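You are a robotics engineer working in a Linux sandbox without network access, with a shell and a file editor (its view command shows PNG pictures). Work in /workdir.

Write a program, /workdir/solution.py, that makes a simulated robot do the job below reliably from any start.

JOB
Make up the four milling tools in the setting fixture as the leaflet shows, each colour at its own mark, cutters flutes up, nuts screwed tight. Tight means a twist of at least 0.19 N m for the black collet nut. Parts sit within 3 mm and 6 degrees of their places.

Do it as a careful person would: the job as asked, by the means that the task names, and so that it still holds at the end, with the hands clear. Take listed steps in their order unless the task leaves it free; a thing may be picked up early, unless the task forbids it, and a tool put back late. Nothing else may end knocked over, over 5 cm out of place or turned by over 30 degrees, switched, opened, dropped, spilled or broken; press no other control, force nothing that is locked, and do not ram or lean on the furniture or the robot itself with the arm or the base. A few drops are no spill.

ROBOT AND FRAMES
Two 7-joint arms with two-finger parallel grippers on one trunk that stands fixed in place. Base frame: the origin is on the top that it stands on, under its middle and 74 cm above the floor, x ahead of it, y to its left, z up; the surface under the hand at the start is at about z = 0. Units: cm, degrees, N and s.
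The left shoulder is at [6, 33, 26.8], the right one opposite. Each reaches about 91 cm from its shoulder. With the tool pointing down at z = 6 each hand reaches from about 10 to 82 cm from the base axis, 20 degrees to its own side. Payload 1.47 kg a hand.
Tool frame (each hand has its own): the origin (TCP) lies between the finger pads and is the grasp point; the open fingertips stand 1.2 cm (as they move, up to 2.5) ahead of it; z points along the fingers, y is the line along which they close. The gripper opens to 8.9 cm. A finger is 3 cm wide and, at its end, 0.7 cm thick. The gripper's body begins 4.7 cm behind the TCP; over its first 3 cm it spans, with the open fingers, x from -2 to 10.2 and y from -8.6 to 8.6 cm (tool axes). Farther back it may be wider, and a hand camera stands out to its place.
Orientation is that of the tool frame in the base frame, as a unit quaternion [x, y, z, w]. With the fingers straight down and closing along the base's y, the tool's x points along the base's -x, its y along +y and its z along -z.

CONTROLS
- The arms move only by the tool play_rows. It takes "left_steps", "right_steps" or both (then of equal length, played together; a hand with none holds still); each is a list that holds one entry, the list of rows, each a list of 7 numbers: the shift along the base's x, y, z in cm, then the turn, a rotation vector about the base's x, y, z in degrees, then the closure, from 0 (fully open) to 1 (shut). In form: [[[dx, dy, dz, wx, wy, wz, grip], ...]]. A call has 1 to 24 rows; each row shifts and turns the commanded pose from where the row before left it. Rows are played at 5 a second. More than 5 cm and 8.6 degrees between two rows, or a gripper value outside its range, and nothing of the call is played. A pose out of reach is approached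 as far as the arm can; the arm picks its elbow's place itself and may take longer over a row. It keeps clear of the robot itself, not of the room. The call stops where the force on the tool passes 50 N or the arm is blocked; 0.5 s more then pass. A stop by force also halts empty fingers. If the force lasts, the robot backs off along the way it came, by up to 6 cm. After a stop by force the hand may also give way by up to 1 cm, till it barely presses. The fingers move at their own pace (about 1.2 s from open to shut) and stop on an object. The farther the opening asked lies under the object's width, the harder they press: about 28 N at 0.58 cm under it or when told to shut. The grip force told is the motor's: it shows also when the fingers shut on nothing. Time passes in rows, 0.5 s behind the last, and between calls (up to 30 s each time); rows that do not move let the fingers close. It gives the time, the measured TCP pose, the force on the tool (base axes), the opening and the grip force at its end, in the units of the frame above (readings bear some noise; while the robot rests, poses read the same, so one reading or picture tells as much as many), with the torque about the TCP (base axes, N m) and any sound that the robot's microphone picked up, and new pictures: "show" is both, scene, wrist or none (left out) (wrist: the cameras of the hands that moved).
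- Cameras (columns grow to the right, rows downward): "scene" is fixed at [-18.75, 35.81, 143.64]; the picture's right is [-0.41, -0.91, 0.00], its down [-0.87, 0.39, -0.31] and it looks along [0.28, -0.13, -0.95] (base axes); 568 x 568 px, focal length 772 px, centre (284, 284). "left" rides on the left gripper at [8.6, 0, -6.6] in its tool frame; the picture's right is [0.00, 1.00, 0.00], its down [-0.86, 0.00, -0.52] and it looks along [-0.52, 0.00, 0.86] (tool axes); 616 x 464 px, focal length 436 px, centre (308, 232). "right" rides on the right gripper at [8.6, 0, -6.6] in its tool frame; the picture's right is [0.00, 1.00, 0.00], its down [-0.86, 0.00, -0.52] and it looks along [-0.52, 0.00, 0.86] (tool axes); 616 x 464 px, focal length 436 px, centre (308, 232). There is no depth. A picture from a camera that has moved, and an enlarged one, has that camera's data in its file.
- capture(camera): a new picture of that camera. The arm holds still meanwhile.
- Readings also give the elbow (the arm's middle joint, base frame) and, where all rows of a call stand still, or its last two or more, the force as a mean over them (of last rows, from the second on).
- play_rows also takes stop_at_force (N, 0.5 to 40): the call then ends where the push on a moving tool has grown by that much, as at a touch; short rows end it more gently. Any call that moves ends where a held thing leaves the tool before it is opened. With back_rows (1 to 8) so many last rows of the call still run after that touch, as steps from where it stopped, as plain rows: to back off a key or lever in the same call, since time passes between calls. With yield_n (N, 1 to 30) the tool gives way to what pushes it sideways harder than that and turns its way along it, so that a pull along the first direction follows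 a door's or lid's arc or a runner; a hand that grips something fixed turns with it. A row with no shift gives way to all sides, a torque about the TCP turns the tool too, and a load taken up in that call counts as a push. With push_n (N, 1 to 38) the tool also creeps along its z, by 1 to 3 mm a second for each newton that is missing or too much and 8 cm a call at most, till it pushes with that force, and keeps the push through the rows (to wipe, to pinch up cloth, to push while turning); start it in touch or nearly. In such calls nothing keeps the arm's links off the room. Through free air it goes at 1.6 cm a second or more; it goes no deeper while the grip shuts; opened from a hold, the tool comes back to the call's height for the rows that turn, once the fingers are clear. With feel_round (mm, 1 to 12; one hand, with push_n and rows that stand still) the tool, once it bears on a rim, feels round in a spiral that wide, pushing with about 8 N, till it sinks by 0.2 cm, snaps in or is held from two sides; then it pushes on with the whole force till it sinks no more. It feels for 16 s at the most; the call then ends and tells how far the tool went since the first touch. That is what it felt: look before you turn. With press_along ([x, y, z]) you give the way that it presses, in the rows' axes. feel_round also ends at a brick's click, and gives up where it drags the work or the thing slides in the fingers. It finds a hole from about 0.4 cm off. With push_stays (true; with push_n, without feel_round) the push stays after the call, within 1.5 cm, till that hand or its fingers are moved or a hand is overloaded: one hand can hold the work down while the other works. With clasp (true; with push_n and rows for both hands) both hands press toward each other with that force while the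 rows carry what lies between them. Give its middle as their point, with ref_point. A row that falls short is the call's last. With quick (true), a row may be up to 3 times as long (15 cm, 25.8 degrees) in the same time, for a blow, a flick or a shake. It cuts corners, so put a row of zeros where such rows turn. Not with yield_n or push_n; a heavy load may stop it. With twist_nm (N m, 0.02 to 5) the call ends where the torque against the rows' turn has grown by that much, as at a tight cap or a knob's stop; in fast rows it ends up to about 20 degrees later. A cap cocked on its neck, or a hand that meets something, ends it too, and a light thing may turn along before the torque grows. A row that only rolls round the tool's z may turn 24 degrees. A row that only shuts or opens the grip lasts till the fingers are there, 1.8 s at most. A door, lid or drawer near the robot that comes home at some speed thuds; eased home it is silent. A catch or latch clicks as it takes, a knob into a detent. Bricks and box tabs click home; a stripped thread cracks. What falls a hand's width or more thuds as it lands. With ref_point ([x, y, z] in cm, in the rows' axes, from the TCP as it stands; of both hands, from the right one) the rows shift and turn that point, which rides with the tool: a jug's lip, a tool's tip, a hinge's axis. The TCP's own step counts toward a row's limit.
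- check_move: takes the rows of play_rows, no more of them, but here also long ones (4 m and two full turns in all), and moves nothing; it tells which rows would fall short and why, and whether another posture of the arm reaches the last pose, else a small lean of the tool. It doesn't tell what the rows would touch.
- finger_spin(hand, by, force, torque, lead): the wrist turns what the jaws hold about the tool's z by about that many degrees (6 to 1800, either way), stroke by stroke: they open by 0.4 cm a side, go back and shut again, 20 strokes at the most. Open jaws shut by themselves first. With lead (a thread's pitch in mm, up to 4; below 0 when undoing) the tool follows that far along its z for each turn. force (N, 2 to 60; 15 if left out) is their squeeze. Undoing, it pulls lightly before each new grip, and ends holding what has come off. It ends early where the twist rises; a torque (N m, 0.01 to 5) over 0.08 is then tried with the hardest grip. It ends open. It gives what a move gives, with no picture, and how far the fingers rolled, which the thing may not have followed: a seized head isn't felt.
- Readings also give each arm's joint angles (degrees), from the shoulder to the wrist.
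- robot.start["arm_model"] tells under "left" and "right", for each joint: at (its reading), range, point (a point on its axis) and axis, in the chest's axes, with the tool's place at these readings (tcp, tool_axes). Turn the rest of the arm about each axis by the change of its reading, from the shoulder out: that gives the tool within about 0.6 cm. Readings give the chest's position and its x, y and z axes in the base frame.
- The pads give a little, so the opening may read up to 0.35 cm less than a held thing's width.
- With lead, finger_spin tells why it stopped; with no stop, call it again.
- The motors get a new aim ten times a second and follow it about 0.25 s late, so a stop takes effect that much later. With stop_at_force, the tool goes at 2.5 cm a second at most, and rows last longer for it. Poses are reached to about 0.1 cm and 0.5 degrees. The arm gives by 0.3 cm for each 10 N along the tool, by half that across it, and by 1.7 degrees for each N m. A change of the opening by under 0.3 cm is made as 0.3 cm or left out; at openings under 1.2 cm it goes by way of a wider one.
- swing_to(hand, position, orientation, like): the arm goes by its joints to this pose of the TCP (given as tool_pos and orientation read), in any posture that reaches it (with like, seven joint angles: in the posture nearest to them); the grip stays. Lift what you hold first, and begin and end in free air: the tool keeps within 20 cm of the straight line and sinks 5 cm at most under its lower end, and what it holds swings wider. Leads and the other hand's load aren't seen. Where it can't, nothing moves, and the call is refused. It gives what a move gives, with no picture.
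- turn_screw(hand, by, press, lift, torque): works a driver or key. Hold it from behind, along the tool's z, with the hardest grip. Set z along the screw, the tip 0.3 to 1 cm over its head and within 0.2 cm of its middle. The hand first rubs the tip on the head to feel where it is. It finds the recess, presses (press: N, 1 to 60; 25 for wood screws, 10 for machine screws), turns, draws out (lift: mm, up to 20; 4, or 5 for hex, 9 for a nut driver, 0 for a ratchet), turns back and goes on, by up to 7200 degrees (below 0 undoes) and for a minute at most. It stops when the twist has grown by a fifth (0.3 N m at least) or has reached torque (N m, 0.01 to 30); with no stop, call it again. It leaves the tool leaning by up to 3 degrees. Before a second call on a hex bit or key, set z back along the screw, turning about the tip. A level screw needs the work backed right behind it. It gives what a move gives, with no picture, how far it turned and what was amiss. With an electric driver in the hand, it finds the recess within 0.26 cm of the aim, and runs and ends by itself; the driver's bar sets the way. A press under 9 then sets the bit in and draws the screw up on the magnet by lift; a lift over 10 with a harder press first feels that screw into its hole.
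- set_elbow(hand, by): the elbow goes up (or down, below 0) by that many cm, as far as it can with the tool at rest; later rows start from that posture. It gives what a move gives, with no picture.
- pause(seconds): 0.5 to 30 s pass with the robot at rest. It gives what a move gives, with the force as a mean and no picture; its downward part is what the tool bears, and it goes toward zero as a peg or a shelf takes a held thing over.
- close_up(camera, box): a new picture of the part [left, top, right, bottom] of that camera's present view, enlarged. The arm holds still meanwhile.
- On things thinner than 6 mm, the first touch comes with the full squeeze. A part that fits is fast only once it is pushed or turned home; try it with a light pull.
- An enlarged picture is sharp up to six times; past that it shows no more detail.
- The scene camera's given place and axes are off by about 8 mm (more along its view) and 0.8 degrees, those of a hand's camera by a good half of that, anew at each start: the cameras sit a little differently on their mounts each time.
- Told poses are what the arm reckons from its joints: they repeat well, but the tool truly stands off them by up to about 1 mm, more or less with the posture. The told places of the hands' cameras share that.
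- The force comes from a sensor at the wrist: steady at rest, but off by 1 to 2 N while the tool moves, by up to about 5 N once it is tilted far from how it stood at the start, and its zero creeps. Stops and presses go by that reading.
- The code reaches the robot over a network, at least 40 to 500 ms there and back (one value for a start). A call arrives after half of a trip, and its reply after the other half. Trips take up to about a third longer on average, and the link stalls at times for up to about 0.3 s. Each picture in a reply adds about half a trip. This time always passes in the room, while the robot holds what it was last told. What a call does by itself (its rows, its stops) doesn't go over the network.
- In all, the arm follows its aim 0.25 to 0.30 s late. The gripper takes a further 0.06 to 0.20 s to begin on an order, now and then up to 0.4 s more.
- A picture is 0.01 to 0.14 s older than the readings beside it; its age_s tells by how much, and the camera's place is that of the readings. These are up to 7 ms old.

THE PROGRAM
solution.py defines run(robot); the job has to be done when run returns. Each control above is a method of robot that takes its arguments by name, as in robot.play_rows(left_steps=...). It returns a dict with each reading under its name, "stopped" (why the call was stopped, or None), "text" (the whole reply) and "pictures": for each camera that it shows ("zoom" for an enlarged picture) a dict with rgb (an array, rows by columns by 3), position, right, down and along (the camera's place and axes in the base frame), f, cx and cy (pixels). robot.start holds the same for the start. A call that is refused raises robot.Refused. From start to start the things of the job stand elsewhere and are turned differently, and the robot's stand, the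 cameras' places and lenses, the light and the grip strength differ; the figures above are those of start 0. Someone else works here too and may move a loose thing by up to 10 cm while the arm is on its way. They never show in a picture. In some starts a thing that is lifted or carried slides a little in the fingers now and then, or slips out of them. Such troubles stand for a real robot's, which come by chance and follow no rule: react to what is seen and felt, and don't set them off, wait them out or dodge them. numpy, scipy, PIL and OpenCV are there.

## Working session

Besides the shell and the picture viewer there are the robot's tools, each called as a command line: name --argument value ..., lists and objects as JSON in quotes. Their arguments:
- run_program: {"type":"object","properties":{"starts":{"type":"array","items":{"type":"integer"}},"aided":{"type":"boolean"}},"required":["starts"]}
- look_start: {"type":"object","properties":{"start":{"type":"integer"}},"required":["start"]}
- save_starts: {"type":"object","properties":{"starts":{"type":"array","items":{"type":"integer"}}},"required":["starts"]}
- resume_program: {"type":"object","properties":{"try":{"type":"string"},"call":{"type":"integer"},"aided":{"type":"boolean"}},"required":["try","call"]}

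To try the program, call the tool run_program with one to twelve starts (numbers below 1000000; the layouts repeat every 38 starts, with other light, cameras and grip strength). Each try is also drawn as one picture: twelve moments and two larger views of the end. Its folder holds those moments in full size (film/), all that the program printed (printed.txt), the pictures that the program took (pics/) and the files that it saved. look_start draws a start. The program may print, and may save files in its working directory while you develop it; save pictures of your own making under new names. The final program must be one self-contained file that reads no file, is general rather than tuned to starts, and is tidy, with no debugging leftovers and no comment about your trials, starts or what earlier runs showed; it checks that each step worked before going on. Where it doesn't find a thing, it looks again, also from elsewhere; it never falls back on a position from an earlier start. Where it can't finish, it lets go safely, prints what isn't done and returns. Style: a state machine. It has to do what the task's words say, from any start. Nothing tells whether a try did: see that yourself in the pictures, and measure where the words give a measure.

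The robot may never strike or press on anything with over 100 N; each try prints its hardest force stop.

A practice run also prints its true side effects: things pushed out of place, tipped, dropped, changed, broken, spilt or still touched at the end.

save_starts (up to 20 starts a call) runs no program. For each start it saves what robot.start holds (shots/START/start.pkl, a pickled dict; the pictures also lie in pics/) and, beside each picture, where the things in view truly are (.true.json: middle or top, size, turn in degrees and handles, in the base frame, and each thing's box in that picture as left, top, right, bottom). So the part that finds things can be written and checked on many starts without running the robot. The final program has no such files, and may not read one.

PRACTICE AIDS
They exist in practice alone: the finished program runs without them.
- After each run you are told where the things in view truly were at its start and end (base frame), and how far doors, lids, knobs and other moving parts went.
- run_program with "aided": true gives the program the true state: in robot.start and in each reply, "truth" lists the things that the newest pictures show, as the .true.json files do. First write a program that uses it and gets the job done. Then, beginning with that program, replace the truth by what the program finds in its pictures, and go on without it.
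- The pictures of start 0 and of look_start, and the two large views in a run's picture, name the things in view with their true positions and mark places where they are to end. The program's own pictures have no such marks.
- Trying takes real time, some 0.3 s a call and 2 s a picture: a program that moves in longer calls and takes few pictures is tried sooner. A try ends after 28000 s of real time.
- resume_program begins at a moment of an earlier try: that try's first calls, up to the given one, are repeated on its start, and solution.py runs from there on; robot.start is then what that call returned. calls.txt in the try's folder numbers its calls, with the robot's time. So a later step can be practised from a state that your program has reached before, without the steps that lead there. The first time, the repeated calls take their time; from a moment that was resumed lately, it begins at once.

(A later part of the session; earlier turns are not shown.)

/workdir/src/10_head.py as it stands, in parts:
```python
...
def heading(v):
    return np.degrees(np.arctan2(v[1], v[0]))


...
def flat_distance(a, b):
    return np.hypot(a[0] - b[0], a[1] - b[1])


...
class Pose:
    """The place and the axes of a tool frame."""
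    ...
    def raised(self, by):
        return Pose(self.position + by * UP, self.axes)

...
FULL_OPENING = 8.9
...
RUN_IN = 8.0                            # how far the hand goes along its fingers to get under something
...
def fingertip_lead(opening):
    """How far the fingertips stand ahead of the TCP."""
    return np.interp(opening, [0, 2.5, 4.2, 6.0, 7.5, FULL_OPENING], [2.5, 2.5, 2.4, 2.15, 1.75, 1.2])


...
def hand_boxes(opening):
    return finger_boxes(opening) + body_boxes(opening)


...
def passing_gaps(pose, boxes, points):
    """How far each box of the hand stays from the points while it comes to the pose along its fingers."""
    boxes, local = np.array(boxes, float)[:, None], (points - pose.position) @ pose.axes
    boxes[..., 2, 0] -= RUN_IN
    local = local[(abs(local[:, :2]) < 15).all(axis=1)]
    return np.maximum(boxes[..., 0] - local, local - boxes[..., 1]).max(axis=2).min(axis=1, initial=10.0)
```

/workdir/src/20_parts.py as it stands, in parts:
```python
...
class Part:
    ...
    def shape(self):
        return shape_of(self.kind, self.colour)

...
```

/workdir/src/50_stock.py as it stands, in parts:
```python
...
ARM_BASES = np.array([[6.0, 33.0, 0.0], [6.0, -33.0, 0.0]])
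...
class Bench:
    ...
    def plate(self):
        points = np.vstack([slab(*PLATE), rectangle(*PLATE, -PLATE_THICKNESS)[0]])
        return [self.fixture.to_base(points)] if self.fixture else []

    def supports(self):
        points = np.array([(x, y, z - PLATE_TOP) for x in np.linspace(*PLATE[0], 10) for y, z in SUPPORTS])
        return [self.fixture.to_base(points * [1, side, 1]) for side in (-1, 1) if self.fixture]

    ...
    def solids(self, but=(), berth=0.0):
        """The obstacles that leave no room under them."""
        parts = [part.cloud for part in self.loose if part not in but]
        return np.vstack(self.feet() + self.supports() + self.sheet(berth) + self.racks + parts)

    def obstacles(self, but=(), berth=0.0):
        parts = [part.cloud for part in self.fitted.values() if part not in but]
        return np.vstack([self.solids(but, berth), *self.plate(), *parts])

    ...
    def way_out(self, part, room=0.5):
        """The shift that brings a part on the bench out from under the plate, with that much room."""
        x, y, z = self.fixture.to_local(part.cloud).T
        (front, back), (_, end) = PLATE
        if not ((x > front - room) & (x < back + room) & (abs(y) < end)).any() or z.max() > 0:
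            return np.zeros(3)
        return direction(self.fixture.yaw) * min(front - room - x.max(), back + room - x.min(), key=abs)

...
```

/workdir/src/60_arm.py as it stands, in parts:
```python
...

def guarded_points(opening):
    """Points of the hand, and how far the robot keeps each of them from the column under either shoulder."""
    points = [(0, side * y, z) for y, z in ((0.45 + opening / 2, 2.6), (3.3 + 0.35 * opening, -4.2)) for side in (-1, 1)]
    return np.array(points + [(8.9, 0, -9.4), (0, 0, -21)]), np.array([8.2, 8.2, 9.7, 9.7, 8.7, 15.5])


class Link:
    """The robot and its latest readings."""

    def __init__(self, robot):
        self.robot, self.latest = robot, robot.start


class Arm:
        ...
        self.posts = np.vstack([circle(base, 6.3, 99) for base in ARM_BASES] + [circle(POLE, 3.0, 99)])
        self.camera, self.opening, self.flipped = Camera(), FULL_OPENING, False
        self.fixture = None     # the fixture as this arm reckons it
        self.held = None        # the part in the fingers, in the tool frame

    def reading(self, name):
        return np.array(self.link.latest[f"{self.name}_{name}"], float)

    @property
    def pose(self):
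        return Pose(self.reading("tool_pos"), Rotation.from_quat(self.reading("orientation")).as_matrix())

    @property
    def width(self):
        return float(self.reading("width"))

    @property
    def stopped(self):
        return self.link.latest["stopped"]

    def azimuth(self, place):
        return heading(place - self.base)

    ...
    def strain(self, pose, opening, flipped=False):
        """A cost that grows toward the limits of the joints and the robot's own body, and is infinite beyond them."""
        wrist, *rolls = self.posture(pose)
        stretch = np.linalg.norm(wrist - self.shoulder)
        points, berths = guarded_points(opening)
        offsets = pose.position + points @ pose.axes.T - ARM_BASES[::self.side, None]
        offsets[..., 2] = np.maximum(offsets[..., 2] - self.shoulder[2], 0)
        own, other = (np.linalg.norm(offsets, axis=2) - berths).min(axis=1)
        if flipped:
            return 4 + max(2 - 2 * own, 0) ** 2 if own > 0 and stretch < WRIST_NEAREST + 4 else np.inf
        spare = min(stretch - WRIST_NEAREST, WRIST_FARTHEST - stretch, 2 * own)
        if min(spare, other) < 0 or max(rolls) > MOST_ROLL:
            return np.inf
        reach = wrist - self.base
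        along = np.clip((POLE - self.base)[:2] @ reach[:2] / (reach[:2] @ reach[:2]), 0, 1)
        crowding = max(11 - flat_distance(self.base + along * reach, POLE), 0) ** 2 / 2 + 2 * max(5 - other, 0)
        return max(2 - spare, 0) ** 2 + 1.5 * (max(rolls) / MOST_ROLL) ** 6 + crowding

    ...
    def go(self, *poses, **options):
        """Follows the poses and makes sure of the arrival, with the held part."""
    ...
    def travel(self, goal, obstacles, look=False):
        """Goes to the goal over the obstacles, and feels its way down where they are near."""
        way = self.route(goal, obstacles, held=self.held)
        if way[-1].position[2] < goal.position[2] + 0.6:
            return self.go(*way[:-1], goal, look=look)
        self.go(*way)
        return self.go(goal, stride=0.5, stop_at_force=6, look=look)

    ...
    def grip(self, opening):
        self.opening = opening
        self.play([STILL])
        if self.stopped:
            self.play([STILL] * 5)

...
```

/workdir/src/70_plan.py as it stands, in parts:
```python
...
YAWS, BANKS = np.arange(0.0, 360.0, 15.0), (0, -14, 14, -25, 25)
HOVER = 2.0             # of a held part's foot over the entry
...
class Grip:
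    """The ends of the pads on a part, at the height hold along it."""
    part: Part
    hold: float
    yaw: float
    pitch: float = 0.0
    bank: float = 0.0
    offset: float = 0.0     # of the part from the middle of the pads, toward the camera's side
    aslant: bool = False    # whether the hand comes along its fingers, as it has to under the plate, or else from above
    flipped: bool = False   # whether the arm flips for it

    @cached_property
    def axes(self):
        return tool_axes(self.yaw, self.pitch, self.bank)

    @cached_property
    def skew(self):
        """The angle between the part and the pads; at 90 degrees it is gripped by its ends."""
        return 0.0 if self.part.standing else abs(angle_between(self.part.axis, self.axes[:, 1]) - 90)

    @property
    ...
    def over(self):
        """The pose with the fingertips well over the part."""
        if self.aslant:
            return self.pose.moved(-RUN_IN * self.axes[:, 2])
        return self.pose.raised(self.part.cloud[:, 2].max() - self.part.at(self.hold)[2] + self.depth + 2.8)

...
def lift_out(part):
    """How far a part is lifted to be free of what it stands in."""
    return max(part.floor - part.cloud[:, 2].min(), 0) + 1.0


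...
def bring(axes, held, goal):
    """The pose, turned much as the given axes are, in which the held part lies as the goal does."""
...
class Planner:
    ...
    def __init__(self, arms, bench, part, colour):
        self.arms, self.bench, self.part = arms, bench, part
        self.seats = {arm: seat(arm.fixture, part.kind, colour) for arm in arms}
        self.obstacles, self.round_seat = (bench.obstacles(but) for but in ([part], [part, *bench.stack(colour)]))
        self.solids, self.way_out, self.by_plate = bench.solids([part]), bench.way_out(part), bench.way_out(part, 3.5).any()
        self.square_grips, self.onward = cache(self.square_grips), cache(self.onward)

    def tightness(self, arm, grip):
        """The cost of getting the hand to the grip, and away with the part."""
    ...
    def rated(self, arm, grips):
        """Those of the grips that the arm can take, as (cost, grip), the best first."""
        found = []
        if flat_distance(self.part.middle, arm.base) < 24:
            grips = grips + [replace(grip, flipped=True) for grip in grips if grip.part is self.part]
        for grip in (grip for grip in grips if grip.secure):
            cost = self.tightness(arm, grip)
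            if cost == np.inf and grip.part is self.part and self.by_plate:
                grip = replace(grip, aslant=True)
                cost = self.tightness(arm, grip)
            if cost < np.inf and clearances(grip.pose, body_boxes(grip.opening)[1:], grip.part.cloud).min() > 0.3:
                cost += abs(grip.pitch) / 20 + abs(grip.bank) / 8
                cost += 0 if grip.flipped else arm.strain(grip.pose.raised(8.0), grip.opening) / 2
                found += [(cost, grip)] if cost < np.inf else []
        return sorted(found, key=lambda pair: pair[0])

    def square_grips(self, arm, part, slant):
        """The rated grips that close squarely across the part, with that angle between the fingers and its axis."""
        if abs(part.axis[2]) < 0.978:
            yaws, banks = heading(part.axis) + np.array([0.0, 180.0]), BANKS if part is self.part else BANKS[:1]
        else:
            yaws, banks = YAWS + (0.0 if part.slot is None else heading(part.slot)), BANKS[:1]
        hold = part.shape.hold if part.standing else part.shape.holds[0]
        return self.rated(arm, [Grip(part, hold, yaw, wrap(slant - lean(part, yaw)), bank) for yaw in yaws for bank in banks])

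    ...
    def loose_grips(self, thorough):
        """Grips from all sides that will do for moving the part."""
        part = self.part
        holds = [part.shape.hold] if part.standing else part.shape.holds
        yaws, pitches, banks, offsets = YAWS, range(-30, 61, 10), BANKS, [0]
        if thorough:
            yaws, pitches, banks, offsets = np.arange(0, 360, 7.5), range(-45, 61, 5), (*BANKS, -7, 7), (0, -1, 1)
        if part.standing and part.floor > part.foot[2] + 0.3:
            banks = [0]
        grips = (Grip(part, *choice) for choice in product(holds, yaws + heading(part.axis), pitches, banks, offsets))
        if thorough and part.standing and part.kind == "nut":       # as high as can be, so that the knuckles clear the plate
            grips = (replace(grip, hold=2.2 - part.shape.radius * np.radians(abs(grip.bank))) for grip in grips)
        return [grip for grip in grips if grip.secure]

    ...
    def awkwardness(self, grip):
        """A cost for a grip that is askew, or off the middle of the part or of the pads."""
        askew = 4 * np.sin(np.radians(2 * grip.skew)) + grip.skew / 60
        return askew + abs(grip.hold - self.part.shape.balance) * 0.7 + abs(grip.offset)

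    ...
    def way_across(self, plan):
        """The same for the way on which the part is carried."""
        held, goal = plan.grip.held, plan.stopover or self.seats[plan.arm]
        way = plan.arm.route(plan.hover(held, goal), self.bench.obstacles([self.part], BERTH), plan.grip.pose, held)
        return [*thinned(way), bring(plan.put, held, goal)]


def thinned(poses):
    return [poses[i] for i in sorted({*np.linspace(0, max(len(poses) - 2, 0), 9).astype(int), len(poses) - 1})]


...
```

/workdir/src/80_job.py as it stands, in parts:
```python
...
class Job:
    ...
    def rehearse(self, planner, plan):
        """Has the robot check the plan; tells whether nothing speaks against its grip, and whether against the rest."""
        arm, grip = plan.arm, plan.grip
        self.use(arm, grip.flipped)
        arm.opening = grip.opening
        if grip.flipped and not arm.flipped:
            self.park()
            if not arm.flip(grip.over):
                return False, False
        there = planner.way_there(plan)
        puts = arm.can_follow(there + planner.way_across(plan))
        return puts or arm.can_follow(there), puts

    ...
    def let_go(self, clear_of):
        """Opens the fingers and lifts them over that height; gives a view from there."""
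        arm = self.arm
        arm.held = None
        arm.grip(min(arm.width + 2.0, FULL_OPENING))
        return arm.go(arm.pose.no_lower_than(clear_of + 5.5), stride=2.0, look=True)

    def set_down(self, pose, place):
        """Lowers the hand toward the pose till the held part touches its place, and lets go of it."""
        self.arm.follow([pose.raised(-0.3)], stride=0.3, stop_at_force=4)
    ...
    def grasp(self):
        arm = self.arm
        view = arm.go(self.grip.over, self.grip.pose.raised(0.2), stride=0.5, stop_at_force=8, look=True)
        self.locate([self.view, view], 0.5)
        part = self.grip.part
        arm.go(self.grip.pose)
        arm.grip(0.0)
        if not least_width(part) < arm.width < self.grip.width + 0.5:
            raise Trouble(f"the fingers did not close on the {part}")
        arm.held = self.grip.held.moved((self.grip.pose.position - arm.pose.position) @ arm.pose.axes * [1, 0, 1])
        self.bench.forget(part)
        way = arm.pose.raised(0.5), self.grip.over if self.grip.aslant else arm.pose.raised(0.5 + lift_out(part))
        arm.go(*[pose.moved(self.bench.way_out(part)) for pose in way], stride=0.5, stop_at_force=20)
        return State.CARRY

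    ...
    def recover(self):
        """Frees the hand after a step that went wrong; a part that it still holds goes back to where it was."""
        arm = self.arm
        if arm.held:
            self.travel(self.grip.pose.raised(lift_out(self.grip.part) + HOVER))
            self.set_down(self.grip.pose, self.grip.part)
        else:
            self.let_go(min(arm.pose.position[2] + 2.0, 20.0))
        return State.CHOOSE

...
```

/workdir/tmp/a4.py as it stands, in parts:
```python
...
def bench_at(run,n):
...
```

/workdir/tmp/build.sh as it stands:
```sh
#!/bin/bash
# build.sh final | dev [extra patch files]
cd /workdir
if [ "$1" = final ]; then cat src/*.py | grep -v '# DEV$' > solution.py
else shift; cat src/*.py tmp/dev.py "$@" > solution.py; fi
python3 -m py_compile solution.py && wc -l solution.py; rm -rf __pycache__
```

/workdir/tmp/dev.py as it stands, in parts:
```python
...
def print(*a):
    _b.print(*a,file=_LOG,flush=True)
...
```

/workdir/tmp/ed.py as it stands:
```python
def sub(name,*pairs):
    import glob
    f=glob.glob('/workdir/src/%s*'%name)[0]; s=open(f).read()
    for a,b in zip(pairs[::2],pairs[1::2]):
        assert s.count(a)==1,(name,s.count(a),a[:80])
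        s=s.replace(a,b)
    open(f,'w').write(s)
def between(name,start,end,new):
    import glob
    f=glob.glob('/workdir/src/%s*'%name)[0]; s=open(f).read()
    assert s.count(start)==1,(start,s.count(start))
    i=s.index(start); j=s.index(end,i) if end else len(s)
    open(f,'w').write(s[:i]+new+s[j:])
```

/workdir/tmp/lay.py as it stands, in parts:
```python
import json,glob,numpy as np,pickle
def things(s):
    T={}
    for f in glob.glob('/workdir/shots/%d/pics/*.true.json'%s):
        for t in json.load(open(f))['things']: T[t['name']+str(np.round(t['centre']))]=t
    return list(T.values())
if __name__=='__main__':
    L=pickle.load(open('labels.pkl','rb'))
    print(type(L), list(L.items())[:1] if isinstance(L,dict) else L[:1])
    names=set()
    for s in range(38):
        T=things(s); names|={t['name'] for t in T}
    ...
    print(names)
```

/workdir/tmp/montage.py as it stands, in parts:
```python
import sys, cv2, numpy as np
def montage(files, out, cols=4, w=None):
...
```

```bash
cd /workdir/tmp && sed -n '/#503 /,/#514 /p' ../runs/035_start165/log.txt | grep -v truth | cut -c1-200; sed -n '/#133 /,/#139 /p' ../runs/035_start228/log.txt | cut -c1-200; sed -n '/#56 /,/#292 /p' ../runs/035_start222/log.txt | awk '/^  #/{n=$1; if(!/stopped/)next} !/STATE|rejected|leaflet|locate/{print n,$0}' | cut -c1-170
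```

```text
  #503 swing_to r 1203.3 19.73,-26.95,34 yp -109.3,15.0 F 0.4,0.7,0.4 Tz -0.02 w 5.39 0.0 j 81,-32,-21,130,161,-94,-4
  #504 check_move  every row is in reach
 plan black nut [ 20.17 -29.34   0.13] 0 0.0 right cost 20.8 hold 1.9 w 4.2 [-109.   15.    7.] [ 0. 15.  0.] [ 11. -59.   1.] FLIP ASLANT
  #505 7 r 1205.4 19.72,-27.04,16.82 yp -109.8,15.2 F 0.2,0.8,0.5 Tz -0.01 w 5.39 0.0 j 80,-22,-26,153,158,-63,0
  #506 12 r 1208.4 19.77,-26.94,11.96 yp -109.3,15.1 F 0.2,0.5,0.5 Tz -0.01 w 5.39 0.0 j 80,-14,-28,156,158,-52,0
 locate black nut 0.79 [0.15 0.05 0.  ]
 STATE GRASP nut blue
  #507 19 r 1212.2 19.93,-28.67,6.26 yp -109.4,15.1 F -1.5,-0.1,0.8 Tz -0.05 w 5.35 0.0 j 78,-4,-30,160,157,-37,-1 stopped in row 15 (right hand): the force on the tool changed by as much as was asked
grasp: stopped in row 15 (right hand): the force on the tool changed by as much as was asked; the commanded pose now lies on the row's line, as far along as the tool got
  #508 capture scene 
 STATE RECOVER nut blue
  #509 1 r 1217.9 19.3,-28.63,5.98 yp -108.9,14.9 F -25,9,-7.4 Tz 0.26 w 6.83 0.1 j 79,-4,-29,161,157,-37,0
  #510 6 r 1219.7 19.98,-28.6,14.02 yp -109.3,14.6 F 0.1,0.6,0.4 Tz -0.01 w 7.35 0.1 j 76,-21,-26,157,156,-57,-1
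recover: the right hand did not get there
  #511 capture scene 
 STATE CHOOSE nut blue
 STATE SEARCH nut blue
  #512 10 r 1222.5 19.96,-28.63,34.05 yp -109.5,14.5 F 0.1,0.8,0.5 Tz -0.01 w 7.35 0.0 j 77,-34,-20,132,160,-95,-7
  #513 1 r 1223.3 19.95,-28.64,34 yp -109.5,14.7 F 0.2,0.8,0.4 Tz -0.02 w 7.35 0.1 j 77,-34,-20,132,160,-95,-7
  #514 swing_to r 1227.8 24.96,-65.91,37.98 yp -30.0,0.0 F 0.1,0.3,0.1 Tz 0.0 w 7.35 0.1 j -59,-18,-1,110,-0,88,-30
  #133 24 l 350.1 39.12,12.8,16.22 yp -159.3,23.1 F -0.1,0,0.4 Tz 0.01 w 3.36 0.0 j 49,2,-26,125,18,71,-145
  #134 1 l 351.1 39.17,12.88,11.76 yp -159.2,23.0 F 0.8,0.1,1 Tz -0.01 w 3.36 0.1 j 48,7,-26,128,20,65,-149
  #135 9 l 353.5 39.14,12.86,8.3 yp -159.3,23.0 F 0.8,0.1,0.8 Tz 0.0 w 3.36 0.2 j 47,11,-24,130,23,60,-152
 locate red collet 0.77 [-0.04 -0.04  0.  ]
 STATE GRASP collet red
  #136 14 l 356.6 39.16,12.82,4.52 yp -159.7,22.8 F 0.4,0.3,0.6 Tz 0.01 w 3.36 0.0 j 46,16,-22,130,27,55,-156 stopped in row 11 (left hand): the force on the tool changed by as much as was asked; the 
grasp: stopped in row 11 (left hand): the force on the tool changed by as much as was asked; the commanded pose now lies on the row's line, as far along as the tool got
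  #137 capture scene 
 truth red collet [37.5, 12.3, 1.2] -74.0 82
 STATE RECOVER collet red
  #138 1 l 358.2 39.2,12.82,4.55 yp -159.6,22.9 F 0.7,0.4,0.7 Tz 0.01 w 5.36 0.0 j 46,16,-22,130,27,55,-156
  #139 6 l 360.1 39.14,12.87,12.07 yp -159.6,22.9 F 0.8,-0.1,0.7 Tz -0.02 w 5.36 0.1 j 46,6,-23,128,20,65,-148
#56  seated red holder 0.78 [ 0.02 -0.02 -0.03] 0.6
#57  plan yellow holder [31.7  56.25  0.8 ] 0 7.8 left cost 0.2 hold 9.5 w 3.6 [55.  0.  0.] [-90.  -0.   0.] None  
#63   #63 23 l 188.8 29.36,33.79,26.65 yp -25.1,-0.2 F -0.1,0.4,0.1 Tz 0.0 w 0.0 12.9 j -24,-53,15,150,12,82,-41 heard: thud stopped in row 13 (left hand): the held thing
#64 carry: the yellow holder has left the fingers
#65  truth yellow tool holder [22.5, 38.0, 2.4] 23.0 90
#75  leads [29. 34. 27.] 3.7@19,37,3 3.7@19,36,3 3.6@19,36,3 3.5@19,36,3 1.9@39,49,10 1.9@39,49,10
#79  examine yellow holder [22.39 37.99  2.35] 90 [0.63 0.6 ]
#80  plan yellow holder [27.99 40.16  2.35] 90 0.0 left cost 17.5 hold 5.2 w 2.8 [-159.   10.   25.] [-180.   10.    0.] [ 8. 56.  2.]  
#82   #82 16 l 233.6 23.04,38.93,6.85 yp -158.8,9.8 F -0.6,-0.1,-0.1 Tz 0.03 w 3.73 0.0 j 22,-96,-86,167,-61,92,-150 stopped in row 10 (left hand): the force on the tool 
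#82 grasp: stopped in row 10 (left hand): the force on the tool changed by as much as was asked; the commanded pose now lies on the row's line, as far along as the tool g
#83  truth yellow tool holder [22.6, 37.5, 2.4] 21.0 90
#92  examine yellow holder [22.57 37.48  2.35] 90 [0.63 0.6 ]
#96  plan yellow holder [28.18 39.59  2.35] 90 0.0 left cost 18.4 hold 7.9 w 5.9 [  6.   0. -14.] [-30.  -0.   0.] [ 8. 58.  2.] FLIP 
#104 carry: it found no way there; nothing moved
#105  truth yellow tool holder [22.6, 37.4, 33.0] -83.0 90
#109   #109 12 l 306.0 20.79,37.07,3.35 yp 5.7,-0.0 F -0.6,-0.4,-3.3 Tz 0.02 w 5.15 26.1 j 62,-45,-79,165,129,-40,-142 stopped in row 12 (left hand): the force on the too
#118  examine yellow holder [22.56 37.5   2.34] 90 [0.65 0.58]
#119  plan yellow holder [28.18 39.6   2.34] 90 0.0 left cost 19.7 hold 10.6 w 4.5 [  5. -30. -14.] [150. -30.   0.] [14. 54.  2.]  
#125   #125 22 l 351.0 18.8,36.88,18.45 yp 11.3,-29.8 F -1,0.1,0.3 Tz 0.05 w 0.0 13.3 j -46,-40,19,156,11,95,-29 stopped in row 4 (left hand): the held thing left the too
#126 carry: the yellow holder has left the fingers
#127  truth yellow tool holder [22.3, 39.5, 2.5] 101.0 90
#133  leads [19. 37. 18.] 2.0@18,39,2 2.0@18,39,2
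#137  examine yellow holder [22.23 39.52  2.47] 90 [0.66 0.63]
#138  plan yellow holder [28.12 40.69  2.46] 90 0.0 left cost 16.8 hold 10.6 w 4.5 [ -4. -30.   0.] [150. -30.   0.] [14. 54.  3.]  
#145   #145 19 l 401.4 14.77,53.96,11.46 yp 150.0,-29.9 F -0.6,-1.1,-2.9 Tz 0.05 w 3.56 26.6 j -98,-28,8,164,32,65,39 stopped in row 10 (left hand): the force on the tool
#146 carry: stopped in row 10 (left hand): the force on the tool changed by as much as was asked; the commanded pose now lies on the row's line, as far along as the tool 
#147  truth yellow tool holder [13.6, 54.5, 5.9] -152.0 12
#149   #149 23 l 412.9 17.95,38.54,11.48 yp -3.9,-30.3 F -1.5,-0.2,-2.7 Tz -0.03 w 3.56 25.9 j -42,-40,34,167,9,77,-29 stopped in row 16 (left hand): the force on the too
#150 recover: stopped in row 16 (left hand): the force on the tool changed by as much as was asked; the commanded pose now lies on the row's line, as far along as the too
#151  truth yellow tool holder [19.1, 38.5, 6.0] 54.0 11
#167  leads [19. 39.  2.] 1.9@25,50,4 1.9@25,50,4
#175  examine yellow holder [25.02 47.08  2.12] 75 [0.61 0.59 0.57 0.42]
#176  plan yellow holder [25.42 41.3   0.53] 75 0.0 left cost 21.2 hold 5.2 w 3.2 [ 94. -20. -25.] [-60. -20.   0.] [13. 12.  3.]  
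#186   #186 11 l 504.1 10.61,15.55,4.1 yp -59.8,-20.3 F -0.7,-0.3,-3.6 Tz -0.05 w 2.83 27.3 j 10,-39,71,166,45,64,-24 stopped in row 11 (left hand): the force on the tool
#195  examine yellow holder [11.4  14.64  2.45] 90 [0.66 0.63]
#201  plan yellow holder [ 8.6  19.94  2.44] 90 0.0 left cost 6.2 hold 7.9 w 5.0 [-62. -30.   0.] [30. 60.  0.] None  
#208  firm 0.8
#218  held yellow holder [0.8  0.6  0.55] [0.78 0.62 0.57] [-0.07 -0.05 -0.08] 0.6 [28.9  19.59 16.98] 1.0
#221   #221 19 l 611.2 27.88,18.85,10.69 yp 30.0,60.5 F 1.6,-1.1,-2.9 Tz 0.09 w 4.97 26.9 j 36,-16,43,168,-56,62,150 stopped in row 16 (left hand): the force on the tool 
#222  proud 1.76 True
#224  seated yellow holder 0.83 [ 0.07 -0.01  0.83] 0.5
#224 release: the yellow holder is not seen in its place
#225  truth yellow tool holder [29.1, 19.5, 7.7] -75.0 0
#235  seated yellow holder 0.68 [ 0.05 -0.04  0.89] 0.3
#235  examine yellow holder [29.02 19.42  7.7 ] 1 [0.69 0.64 0.63 0.62]
#239  plan yellow holder [28.99 19.34  1.7 ] 1 7.799998036014265 right cost 0.1 hold 9.5 w 3.6 [105.  -1.   0.] [90. -0.  0.] None  
#246  firm 0.64
#248   #248 19 r 689.6 28.96,19.53,12.2 yp 89.0,-1.1 F 0.2,0.2,-2.3 Tz 0.01 w 3.61 26.8 j -69,-41,124,97,37,64,-45 stopped in row 19 (right hand): the force on the tool c
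#249  proud -0.06 True
#251  seated yellow holder 0.78 [ 0.01  0.   -0.11] 0.6
#254  plan green holder [41.25 47.91  0.8 ] 0 7.8 left cost 0.0 hold 9.5 w 3.6 [-15.   0.   0.] [-90.  -0.   0.] None  
#260  firm 0.6
#262   #262 18 l 733.2 28.98,10.51,12.12 yp -85.9,-0.7 F -0.6,-0.6,-2.6 Tz 0.01 w 3.61 26.9 j -3,-28,49,154,27,49,-62 stopped in row 18 (left hand): the force on the tool
#263  proud -0.04 True
#265  seated green holder 0.76 [ 0.    0.03 -0.06] 0.7
#267  plan blue holder [32.32 47.26  0.8 ] 0 7.8 left cost 0.4 hold 9.5 w 3.6 [-75.   0.   0.] [-90.  -0.   0.] None  
#273  firm 0.6
#275   #275 19 l 775.5 29.03,1.53,12.17 yp -87.6,-0.5 F -0.5,-0.6,-2.5 Tz 0.01 w 3.61 26.8 j -19,-18,73,141,23,47,-52 stopped in row 19 (left hand): the force on the tool
#276  proud -0.03 True
#278  seated blue holder 0.78 [ 0.05  0.03 -0.01] 0.6
#280  plan red collet [ 30.27 -19.25   0.58] 0 1.8 left cost 0.0 hold 2.7 w 2.5 [-75.   0.   0.] [-15.   0.   0.] None  
#287  firm 0.77
#289   #289 5 l 816.9 28.93,28.49,15.34 yp -15.1,-0.0 F -0.5,-0.8,1.3 Tz -0.01 w 2.44 26.9 j -21,-54,33,166,28,66,-28 stopped in row 5 (left hand): the force on the tool 
#290  proud -0.08 True
```

```bash
cd /workdir/tmp && cat a4.py | head -30; cat h2.py h3.py; cat rl.py | head -30
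```

```text
from lib import *
import sys
class L: latest={'chest position':[0,0,26.8]}
def bench_at(run,n):
    V=views(run); x=[y for y in V if y['n']<=n][-1]; first=[y for y in V if y['loose']][0]
    C=calls(run); ctx=[r['ctx'] for _,_,r in C[n+1:] if 'ctx' in r][0]
    b=Bench(); b.fixture=x['fixture']; b.leaflet=x['leaflet']; b.fitted={k:P(q) for k,q in ctx['fitted'].items()}
    b.racks=[rack_top([p for p in first['loose'] if p.kind==k]) for k in KINDS[:3]]
    for q in ctx['loose']: b.add(P(q))
    arms=[Arm(L,n) for n in('left','right')]
    for a in arms: a.fixture=b.fixture
    return b,arms,ctx['kind'],ctx['colour']
f=lambda D:'%3d %s %5.1f %3.0f>%3.0f b%d h%.1f w%.1f %s'%(len(D),D[0].arm.name[0],D[0].cost,D[0].grip.pitch,attitude(D[0].put)[1],D[0].grip.bank,D[0].grip.hold,D[0].grip.width,'A'*D[0].grip.aslant+'o'*abs(D[0].grip.offset>0 or D[0].grip.offset<0)) if D else '  NONE             '
def show(b,arms,p,st):
    t=time.time(); pl=Planner(arms,b,p,st); D=sorted(pl.direct(p),key=lambda q:q.cost)
    R=sorted(pl.stopovers(False) or pl.stopovers(True),key=lambda q:q.cost) if not D or D[0].cost>9 else None
    print(p.colour[0]+p.kind[:3],'%3.0f'%p.tilt,'fl %4.1f'%p.floor,'%5.1f%5.0f'%tuple(b.fixture.to_local(p.middle)[:2]),'%4.0f'%heading(p.axis),f(D),'' if R is None else '| '+f(R)+' %.0fs'%(time.time()-t),flush=True)
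if __name__=='__main__':
  for run,n in (('026_start125',362),('026_start125',450),('026_start129',888),('026_start131',820),('026_start130',745)):
    b,arms,k,c=bench_at(run,n)
    for p in b.loose:
        if p.kind==k and p.colour in (c,'black'): show(b,arms,p,c)
from lib import *
from lay import things
import sys,os,re
class L: latest={'chest position':[0,0,26.8]}
W=pickle.load(open('worlds.pkl','rb')) if os.path.exists('worlds.pkl') else {}
for d in sorted(glob.glob('../runs/*'),reverse=True):
    s=int(d.split('start')[1])%38
    if s in W or not os.path.exists(d+'/calls.pkl'): continue
    try: cal=calls(os.path.basename(d))[0][2].get('cal')
    except Exception: continue
    if cal and cal.get('leaflet') and cal['left'][2]: W[s]=(cal['left'][2],cal['leaflet'])
pickle.dump(W,open('worlds.pkl','wb'))
def world(s):
    b=Bench(); b.fixture=Fixture(*W[s][0]); b.leaflet=Frame(*W[s][1])
    b.loose=[replace(p,floor=p.shape.rack,slot=p.slot if p.kind=='holder' else None) for p in map(tpart,things(s)) if p]
    b.racks=[rack_top([p for p in b.loose if p.kind==k]) for k in KINDS[:3] if any(p.kind==k for p in b.loose)]
    arms=[Arm(L,n) for n in('left','right')]
    for a in arms: a.fixture=b.fixture
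    return b,arms
if __name__=='__main__':
  print(len(W),sorted(set(range(38))-set(W)))
  for s in sorted(W):
    b,arms=world(s); o='%2d'%s
    for k,c in product(KINDS,COLOURS):
        st=seat(b.fixture,k,c); P=sorted([p for p in b.loose if (p.kind,p.colour)==(k,st.colour)],key=lambda p:flat_distance(p.foot,st.foot))
        if P:
            D=sorted(Planner(arms,b,P[0],c).direct(P[0]),key=lambda q:q.cost); b.forget(P[0])
            if not D: o+=' %s%s NONE'%(c[0],k[:2])
            elif D[0].cost>3: q=D[0]; o+=' %s%s %s %.0f r%.0f %.0f/%.0f>%.0f;'%(c[0],k[:2],q.arm.name[0],q.cost,flat_distance(P[0].foot,q.arm.base),wrap(q.grip.yaw-q.arm.azimuth(P[0].foot)),q.grip.pitch,wrap(attitude(q.put)[0]-q.arm.azimuth(st.foot)))
        b.fitted[k,c]=st
        if k=='nut':
            w=min(free_sweep(a,b,c) for a in arms)
            if w[2]-w[1]<150: o+=' SWEEP %s %.0f'%(c[0],w[2]-w[1])
    print(o,flush=True)
from h2 import *
print('missing',sorted(set(range(38))-set(W)))
for s in map(int,sys.argv[1:]):
    b,arms=world(s)
    for k,c in product(KINDS[:3],COLOURS): b.fitted[k,c]=seat(b.fixture,k,c)
    b.loose=[p for p in b.loose if p.kind=='nut']
    p=min(b.loose,key=lambda p:flat_distance(p.foot,arms[1].base)); b.loose=[p]
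    pl=Planner(arms,b,p,'blue'); D=sorted(pl.direct(p),key=lambda q:q.cost); S=sorted(pl.stopovers(False),key=lambda q:q.cost)
    f=lambda q:'%s%.0f:%.0f/%.0f/%.0f'%(q.arm.name[0],q.cost,wrap(q.grip.yaw),q.grip.pitch,q.grip.bank)
    nv=[[sum(a.cost(vantage(p.middle,d,a.azimuth(p.middle)+r,pi),8.9,b.obstacles())<2 for r in ro) for d,ro,pi in CLOSE_LOOKS] for a in arms]
    print(s,p.foot[:2],'views',np.array(nv).tolist(),len(D),*map(f,D[:5]),'|',*list({f(q).split(':')[1]:f(q) for q in S[::-1]}.values())[::-1][:5],flush=True)
import pickle, glob, cv2, numpy as np
def calls(run):
    d=sorted(glob.glob('/workdir/runs/'+run))[-1]
    C=pickle.load(open(d+'/calls.pkl','rb'))
    return C
def dec(p): return dict(p,rgb=cv2.imdecode(p['rgb'],1)) if p['rgb'].ndim<3 else p
def shots(run):
    "yield (call no, arm, picture, last readings, truth)"
    last=None
    for n,(name,k,r) in enumerate(calls(run)):
        if 'time_s' in r: last=r
        for c,p in r.get('pictures',{}).items():
            if n: yield n,k.get('camera',c),dec(p),last,r.get('truth')
```

```bash
cd /workdir/tmp && head -20 lib.py && grep -n "def use" -A6 ../src/80_job.py && cat > q1.py <<'EOF'
from a4 import *
b,arms,k,c=bench_at('035_start165',504)
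p=b.loose[-1]; print(p,p.foot,p.axis,b.fixture)
g=Grip(p,1.94,-109.3,15,7,0,True,True)
for off in (-1,0,1):
    g=replace(g,offset=off); print(off,g.pose.position.round(2),g.over.position.round(2))
    print(passing_gaps(g.pose,hand_boxes(g.opening),b.obstacles([p])).round(1))
ps=Pose(np.array([19.93,-28.67,6.26]),g.axes)
loc=(np.vstack(b.plate()+b.supports())-ps.position)@ps.axes
m=(abs(loc[:,0])<4)&(abs(loc[:,1])<6); print(loc[m].round(1)[:14])
EOF
python3 q1.py
```

```text
import glob as _g
for _f in sorted(_g.glob('/workdir/src/*.py')): exec(compile(open(_f).read(),_f,'exec'))
from rl import *
from montage import montage
import time
np.set_printoptions(suppress=True,linewidth=170,precision=2)
def tpart(t):
    n=t['name'].split(); k=n[-1]; c=n[0]
    if k not in KINDS: return None
    p=upright(k,c,t['centre'],t["centre"][2]-shape_of(k,c).length/2,0.)
    return replace(p,slot=direction(float(t['yaw'])))
def overlay(v,parts,scale=1,crop=None):
    im=cv2.resize(v.rgb[...,::-1],None,fx=scale,fy=scale,interpolation=cv2.INTER_CUBIC)
    for p in parts:
        for q in v.project(p.outline(v.eye)[0] if isinstance(p,Part) else p)*scale-.5: cv2.circle(im,tuple(np.round(np.clip(q,-999,9999)*8).astype(int)),5,(255,0,255),-1,cv2.LINE_AA,3)
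    if crop: im=cv2.getRectSubPix(im,(crop,crop),tuple(float(a) for a in v.project(parts[0].middle)*scale))
    return im
def P(t): return t and Part(*t)
def views(run):
    "list of dict(n,name,view,ctx,truth parts,r)"
62:    def use(self, arm, flipped=False):
63-        """Makes that arm the one at work, in a posture that is fit to start from."""
64-        if arm is not self.arm or (arm.twisted and not (flipped and arm.flipped)):
65-            self.park()
66-            self.arm = arm
67-
68-    def look_around(self, target, distance, rolls, pitch=0.0, helper=None, most=9):
black nut [ 20.17 -29.34   0.13] [-0. -0.  1.] Fixture(origin=array([ 28.88, -15.05,   7.8 ]), yaw=np.float64(-0.07977321444543613))
-1 [ 19.72 -29.82   4.21] [ 19.52 -27.56  11.88]
[1.  1.1 1.  1.8 3.1 2.8 3.5 4.1 0.4 0.6 2.  2.3 4.3 5.5 3.9 4.4]
0 [ 19.93 -29.25   4.21] [ 19.72 -26.98  11.88]
[0.8 1.  1.  1.8 3.1 3.2 3.5 4.2 0.3 0.6 2.1 2.2 3.9 5.5 3.3 4.5]
1 [ 20.2  -28.46   4.21] [ 20.   -26.19  11.88]
[ 0.6  0.8  1.   1.8  3.6  3.2  3.6  4.3 -0.5  0.7  2.2  2.2  3.8  5.5  2.5  4.8]
[[ 3.1 -5.4 -0.1]
 [ 2.6 -5.2 -0.3]
 [ 2.1 -5.  -0.4]
 [ 1.5 -4.8 -0.6]
 [ 1.  -4.6 -0.8]
 [ 0.4 -4.4 -0.9]
 [-0.1 -4.2 -1.1]
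 [-0.6 -4.  -1.3]
 [-1.2 -3.8 -1.4]
 [-1.7 -3.6 -1.6]
 [-2.3 -3.4 -1.8]
 [-2.8 -3.2 -2. ]
 [-3.3 -3.  -2.1]
 [-3.9 -2.8 -2.3]]
```

```bash
cd /workdir/tmp && cat > e3.py <<'EOF'
from ed import *
sub('10','''    boxes, local = np.array(boxes, float)[:, None], (points - pose.position) @ pose.axes''','''    boxes, local = np.sort(np.array(boxes, float))[:, None], (points - pose.position) @ pose.axes''')
between('60','def guarded_points','class Link:','''def guarded_points(opening):
    """Points of the hand that the robot keeps off the column under either shoulder: the point, a berth and its middle's x."""
    pairs = ((0.45 + opening / 2, fingertip_lead(opening) - 1, 8.1, 1.5), (3.3 + 0.35 * opening, -4.2, 9.7, 0))
    points = [(0, side * y, *rest) for y, *rest in pairs for side in (-1, 1)]
    return np.split(np.array(points + [(8.9, 0, -9.4, 8.7, 0), (0, 0, -21, 15.5, 0)]), [3, 4], axis=1)


''')
sub('60','''        points, berths = guarded_points(opening)
        offsets = pose.position + points @ pose.axes.T - ARM_BASES[::self.side, None]
''','''        points, berths, middles = guarded_points(opening)
        offsets = pose.position + points @ pose.axes.T - middles * [1, 0, 0] - ARM_BASES[::self.side, None]
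''','''axis=2) - berths).min(axis=1)''','''axis=2) - berths.T).min(axis=1)''')
sub('70','''whether the hand comes along its fingers, as it has to under the plate, or else from above''','''whether the hand comes along its fingers, or else from above''',
'''        self.solids, self.way_out, self.by_plate = bench.solids([part]), bench.way_out(part), bench.way_out(part, 3.5).any()
''','''        self.solids, self.way_out = bench.solids([part]), bench.way_out(part)
        self.sunk = lift_out(part) > 1.3
        self.by_plate = not self.sunk and bench.way_out(part, 3.5).any()
        self.by_base = not self.sunk and flat_distance(ARM_BASES.T, part.middle).min() < 13
''','''            cost = self.tightness(arm, grip)
            if cost == np.inf and grip.part is self.part and self.by_plate:
''','''            cost = self.tightness(arm, grip)
            if grip.part is self.part and (self.by_base or (self.by_plate and cost == np.inf)):
''','''YAWS + (0.0 if part.slot is None else heading(part.slot)), BANKS[:1]''','''YAWS + heading(part.foot - arm.base if part.slot is None else part.slot), BANKS[:1]''',
'''        if part.standing and part.floor > part.foot[2] + 0.3:
''','''        if part.standing and self.sunk:
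''','''abs(grip.hold - self.part.shape.balance) * 0.7 + abs(grip.offset)''','''abs(grip.hold - self.part.shape.balance) * 0.7 * max(self.part.shape.radius, 1) + abs(grip.offset)''',
'''BERTH), plan.grip.pose, held)
        return [*thinned(way), bring(plan.put, held, goal)]''','''BERTH), plan.grip.lifted, held)
        return [plan.grip.lifted, *thinned(way), bring(plan.put, held, goal)]''',
'''    @cached_property
    def held(self):''','''    @property
    def lifted(self):
        """The pose with the part free of its place."""
        return self.over if self.aslant else self.pose.raised(0.5 + lift_out(self.part))

    @cached_property
    def held(self):''')
sub('80','''        arm.opening = grip.opening
        if grip.flipped and''','''        if abs(arm.width - grip.opening) > 0.3:
            arm.grip(grip.opening)
        arm.opening = grip.opening
        if grip.flipped and''',
'''        way = arm.pose.raised(0.5), self.grip.over if self.grip.aslant else arm.pose.raised(0.5 + lift_out(part))
''','''        way = arm.pose.raised(0.3), self.grip.lifted
''','''        arm.held = None
        arm.grip(min(arm.width + 2.0, FULL_OPENING))
''','''        arm.held = None
        if self.plan and self.grip.aslant and np.linalg.norm(arm.pose.position - self.grip.pose.position) < RUN_IN:
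            arm.grip(self.grip.opening)
            arm.go(self.grip.over, stride=1.0)
        arm.grip(min(arm.width + 2.0, FULL_OPENING))
''','''            self.travel(self.grip.pose.raised(lift_out(self.grip.part) + HOVER))
''','''            self.travel(self.grip.lifted)
''')
EOF
python3 e3.py && python3 h3.py 11 13 16 20 31 0 && time python3 h2.py
```

```text
missing []
11 [ 15.8 -31.7] views [[0, 0, 0], [0, 0, 4]] 4 r8:8/-30/0 r13:8/-20/0 l20:9/-30/0 l22:9/-20/0 | r18:15/-20/0 r19:0/-20/0 r11:15/-30/0 r12:0/-30/0 l35:-165/50/0
13 [ 20.1 -29.2] views [[1, 0, 0], [2, 0, 4]] 0 |
16 [ 13.1 -42.2] views [[0, 0, 0], [2, 0, 4]] 22 r3:-67/-30/0 r3:-52/-30/0 r3:-37/-30/0 r3:-82/-30/0 r4:-22/-30/0 | r5:-45/-30/0 r5:-60/-30/0 r5:-30/-30/0 r5:-75/-30/0 r6:-90/-30/0
20 [ 18.4 -31.9] views [[1, 0, 0], [2, 0, 4]] 0 | r26:-30/-10/0
31 [ 17.9 -35.2] views [[0, 0, 0], [2, 0, 4]] 4 r14:-10/-20/0 r15:-10/-10/0 r17:-25/-10/0 r17:-25/-20/0 | r16:-15/-20/0 r16:-15/-10/0 r20:-30/-10/0
0 [ 17.  -28.8] views [[1, 0, 0], [2, 0, 4]] 41 r4:51/-30/0 r4:36/-30/0 r5:6/-30/0 r5:21/-30/0 r6:-9/-30/0 | r12:15/-20/0 r12:30/-20/0 r13:45/-20/0 r13:0/-20/0 r6:45/-30/0
38 []
 0 bnu r 4 r12 30/-30>-75;
 1 bnu r 3 r14 -45/-30>-75;
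 2 gnu r 3 r14 45/-30>60;
 3 rnu r 5 r12 -30/-30>-30; ynu r 4 r14 -45/-30>0;
 4
 5 ynu r 3 r14 15/-30>60; bnu r 3 r14 -45/-30>-60;
 6 gnu r 4 r14 45/-30>-0; bnu r 5 r12 15/-30>-60;
 7 rnu r 4 r16 75/-30>75; gnu r 4 r11 -15/-30>15;
 8 rnu r 8 r15 -135/10>-90; ynu r 3 r13 -30/-30>-0;
 9 gnu r 3 r13 45/-30>60;
10 bcu l 3 r13 45/-30>45;
11 ynu r 8 r10 0/-30>0; gnu r 4 r13 -30/-30>15;
12 gnu r 4 r14 15/-30>60; bnu r 3 r12 30/-30>-75;
13 rnu NONE
14
15
16 rnu l 34 r61 -120/20>-60; gnu r 4 r12 15/-30>30;
17 ynu r 4 r12 -15/-30>60;
18 ynu r 3 r15 15/-30>60; gnu r 5 r12 0/-30>0;
19
20 rnu NONE
21 gnu r 4 r14 0/-30>0;
22 gnu r 3 r13 30/-30>60; bnu r 3 r14 -45/-30>-75;
23
24 gnu r 4 r14 45/-30>60;
25 bnu r 3 r12 -15/-30>-75;
26 ynu r 4 r13 15/-30>60;
27 bnu r 5 r12 -15/-30>-75;
28 rnu r 7 r10 15/-30>15; ynu l 3 r66 90/-10>105;
29 ynu r 4 r14 60/-30>60;
30 rnu r 3 r15 0/-20>0;
31 rnu r 14 r12 0/-20>0; ynu r 4 r15 -45/-30>15;
32 gnu r 4 r11 0/-30>60;
33
34 bnu r 3 r13 30/-30>-75;
35 gnu r 3 r12 -15/-30>-15;
36
37 rnu r 8 r16 -30/0>-15; gnu r 4 r11 -15/-30>15;
real	1m53.424s
user	1m51.982s
sys	0m0.166s
```

```bash
cd /workdir && tmp/build.sh dev
```

```text
2206 solution.py
```

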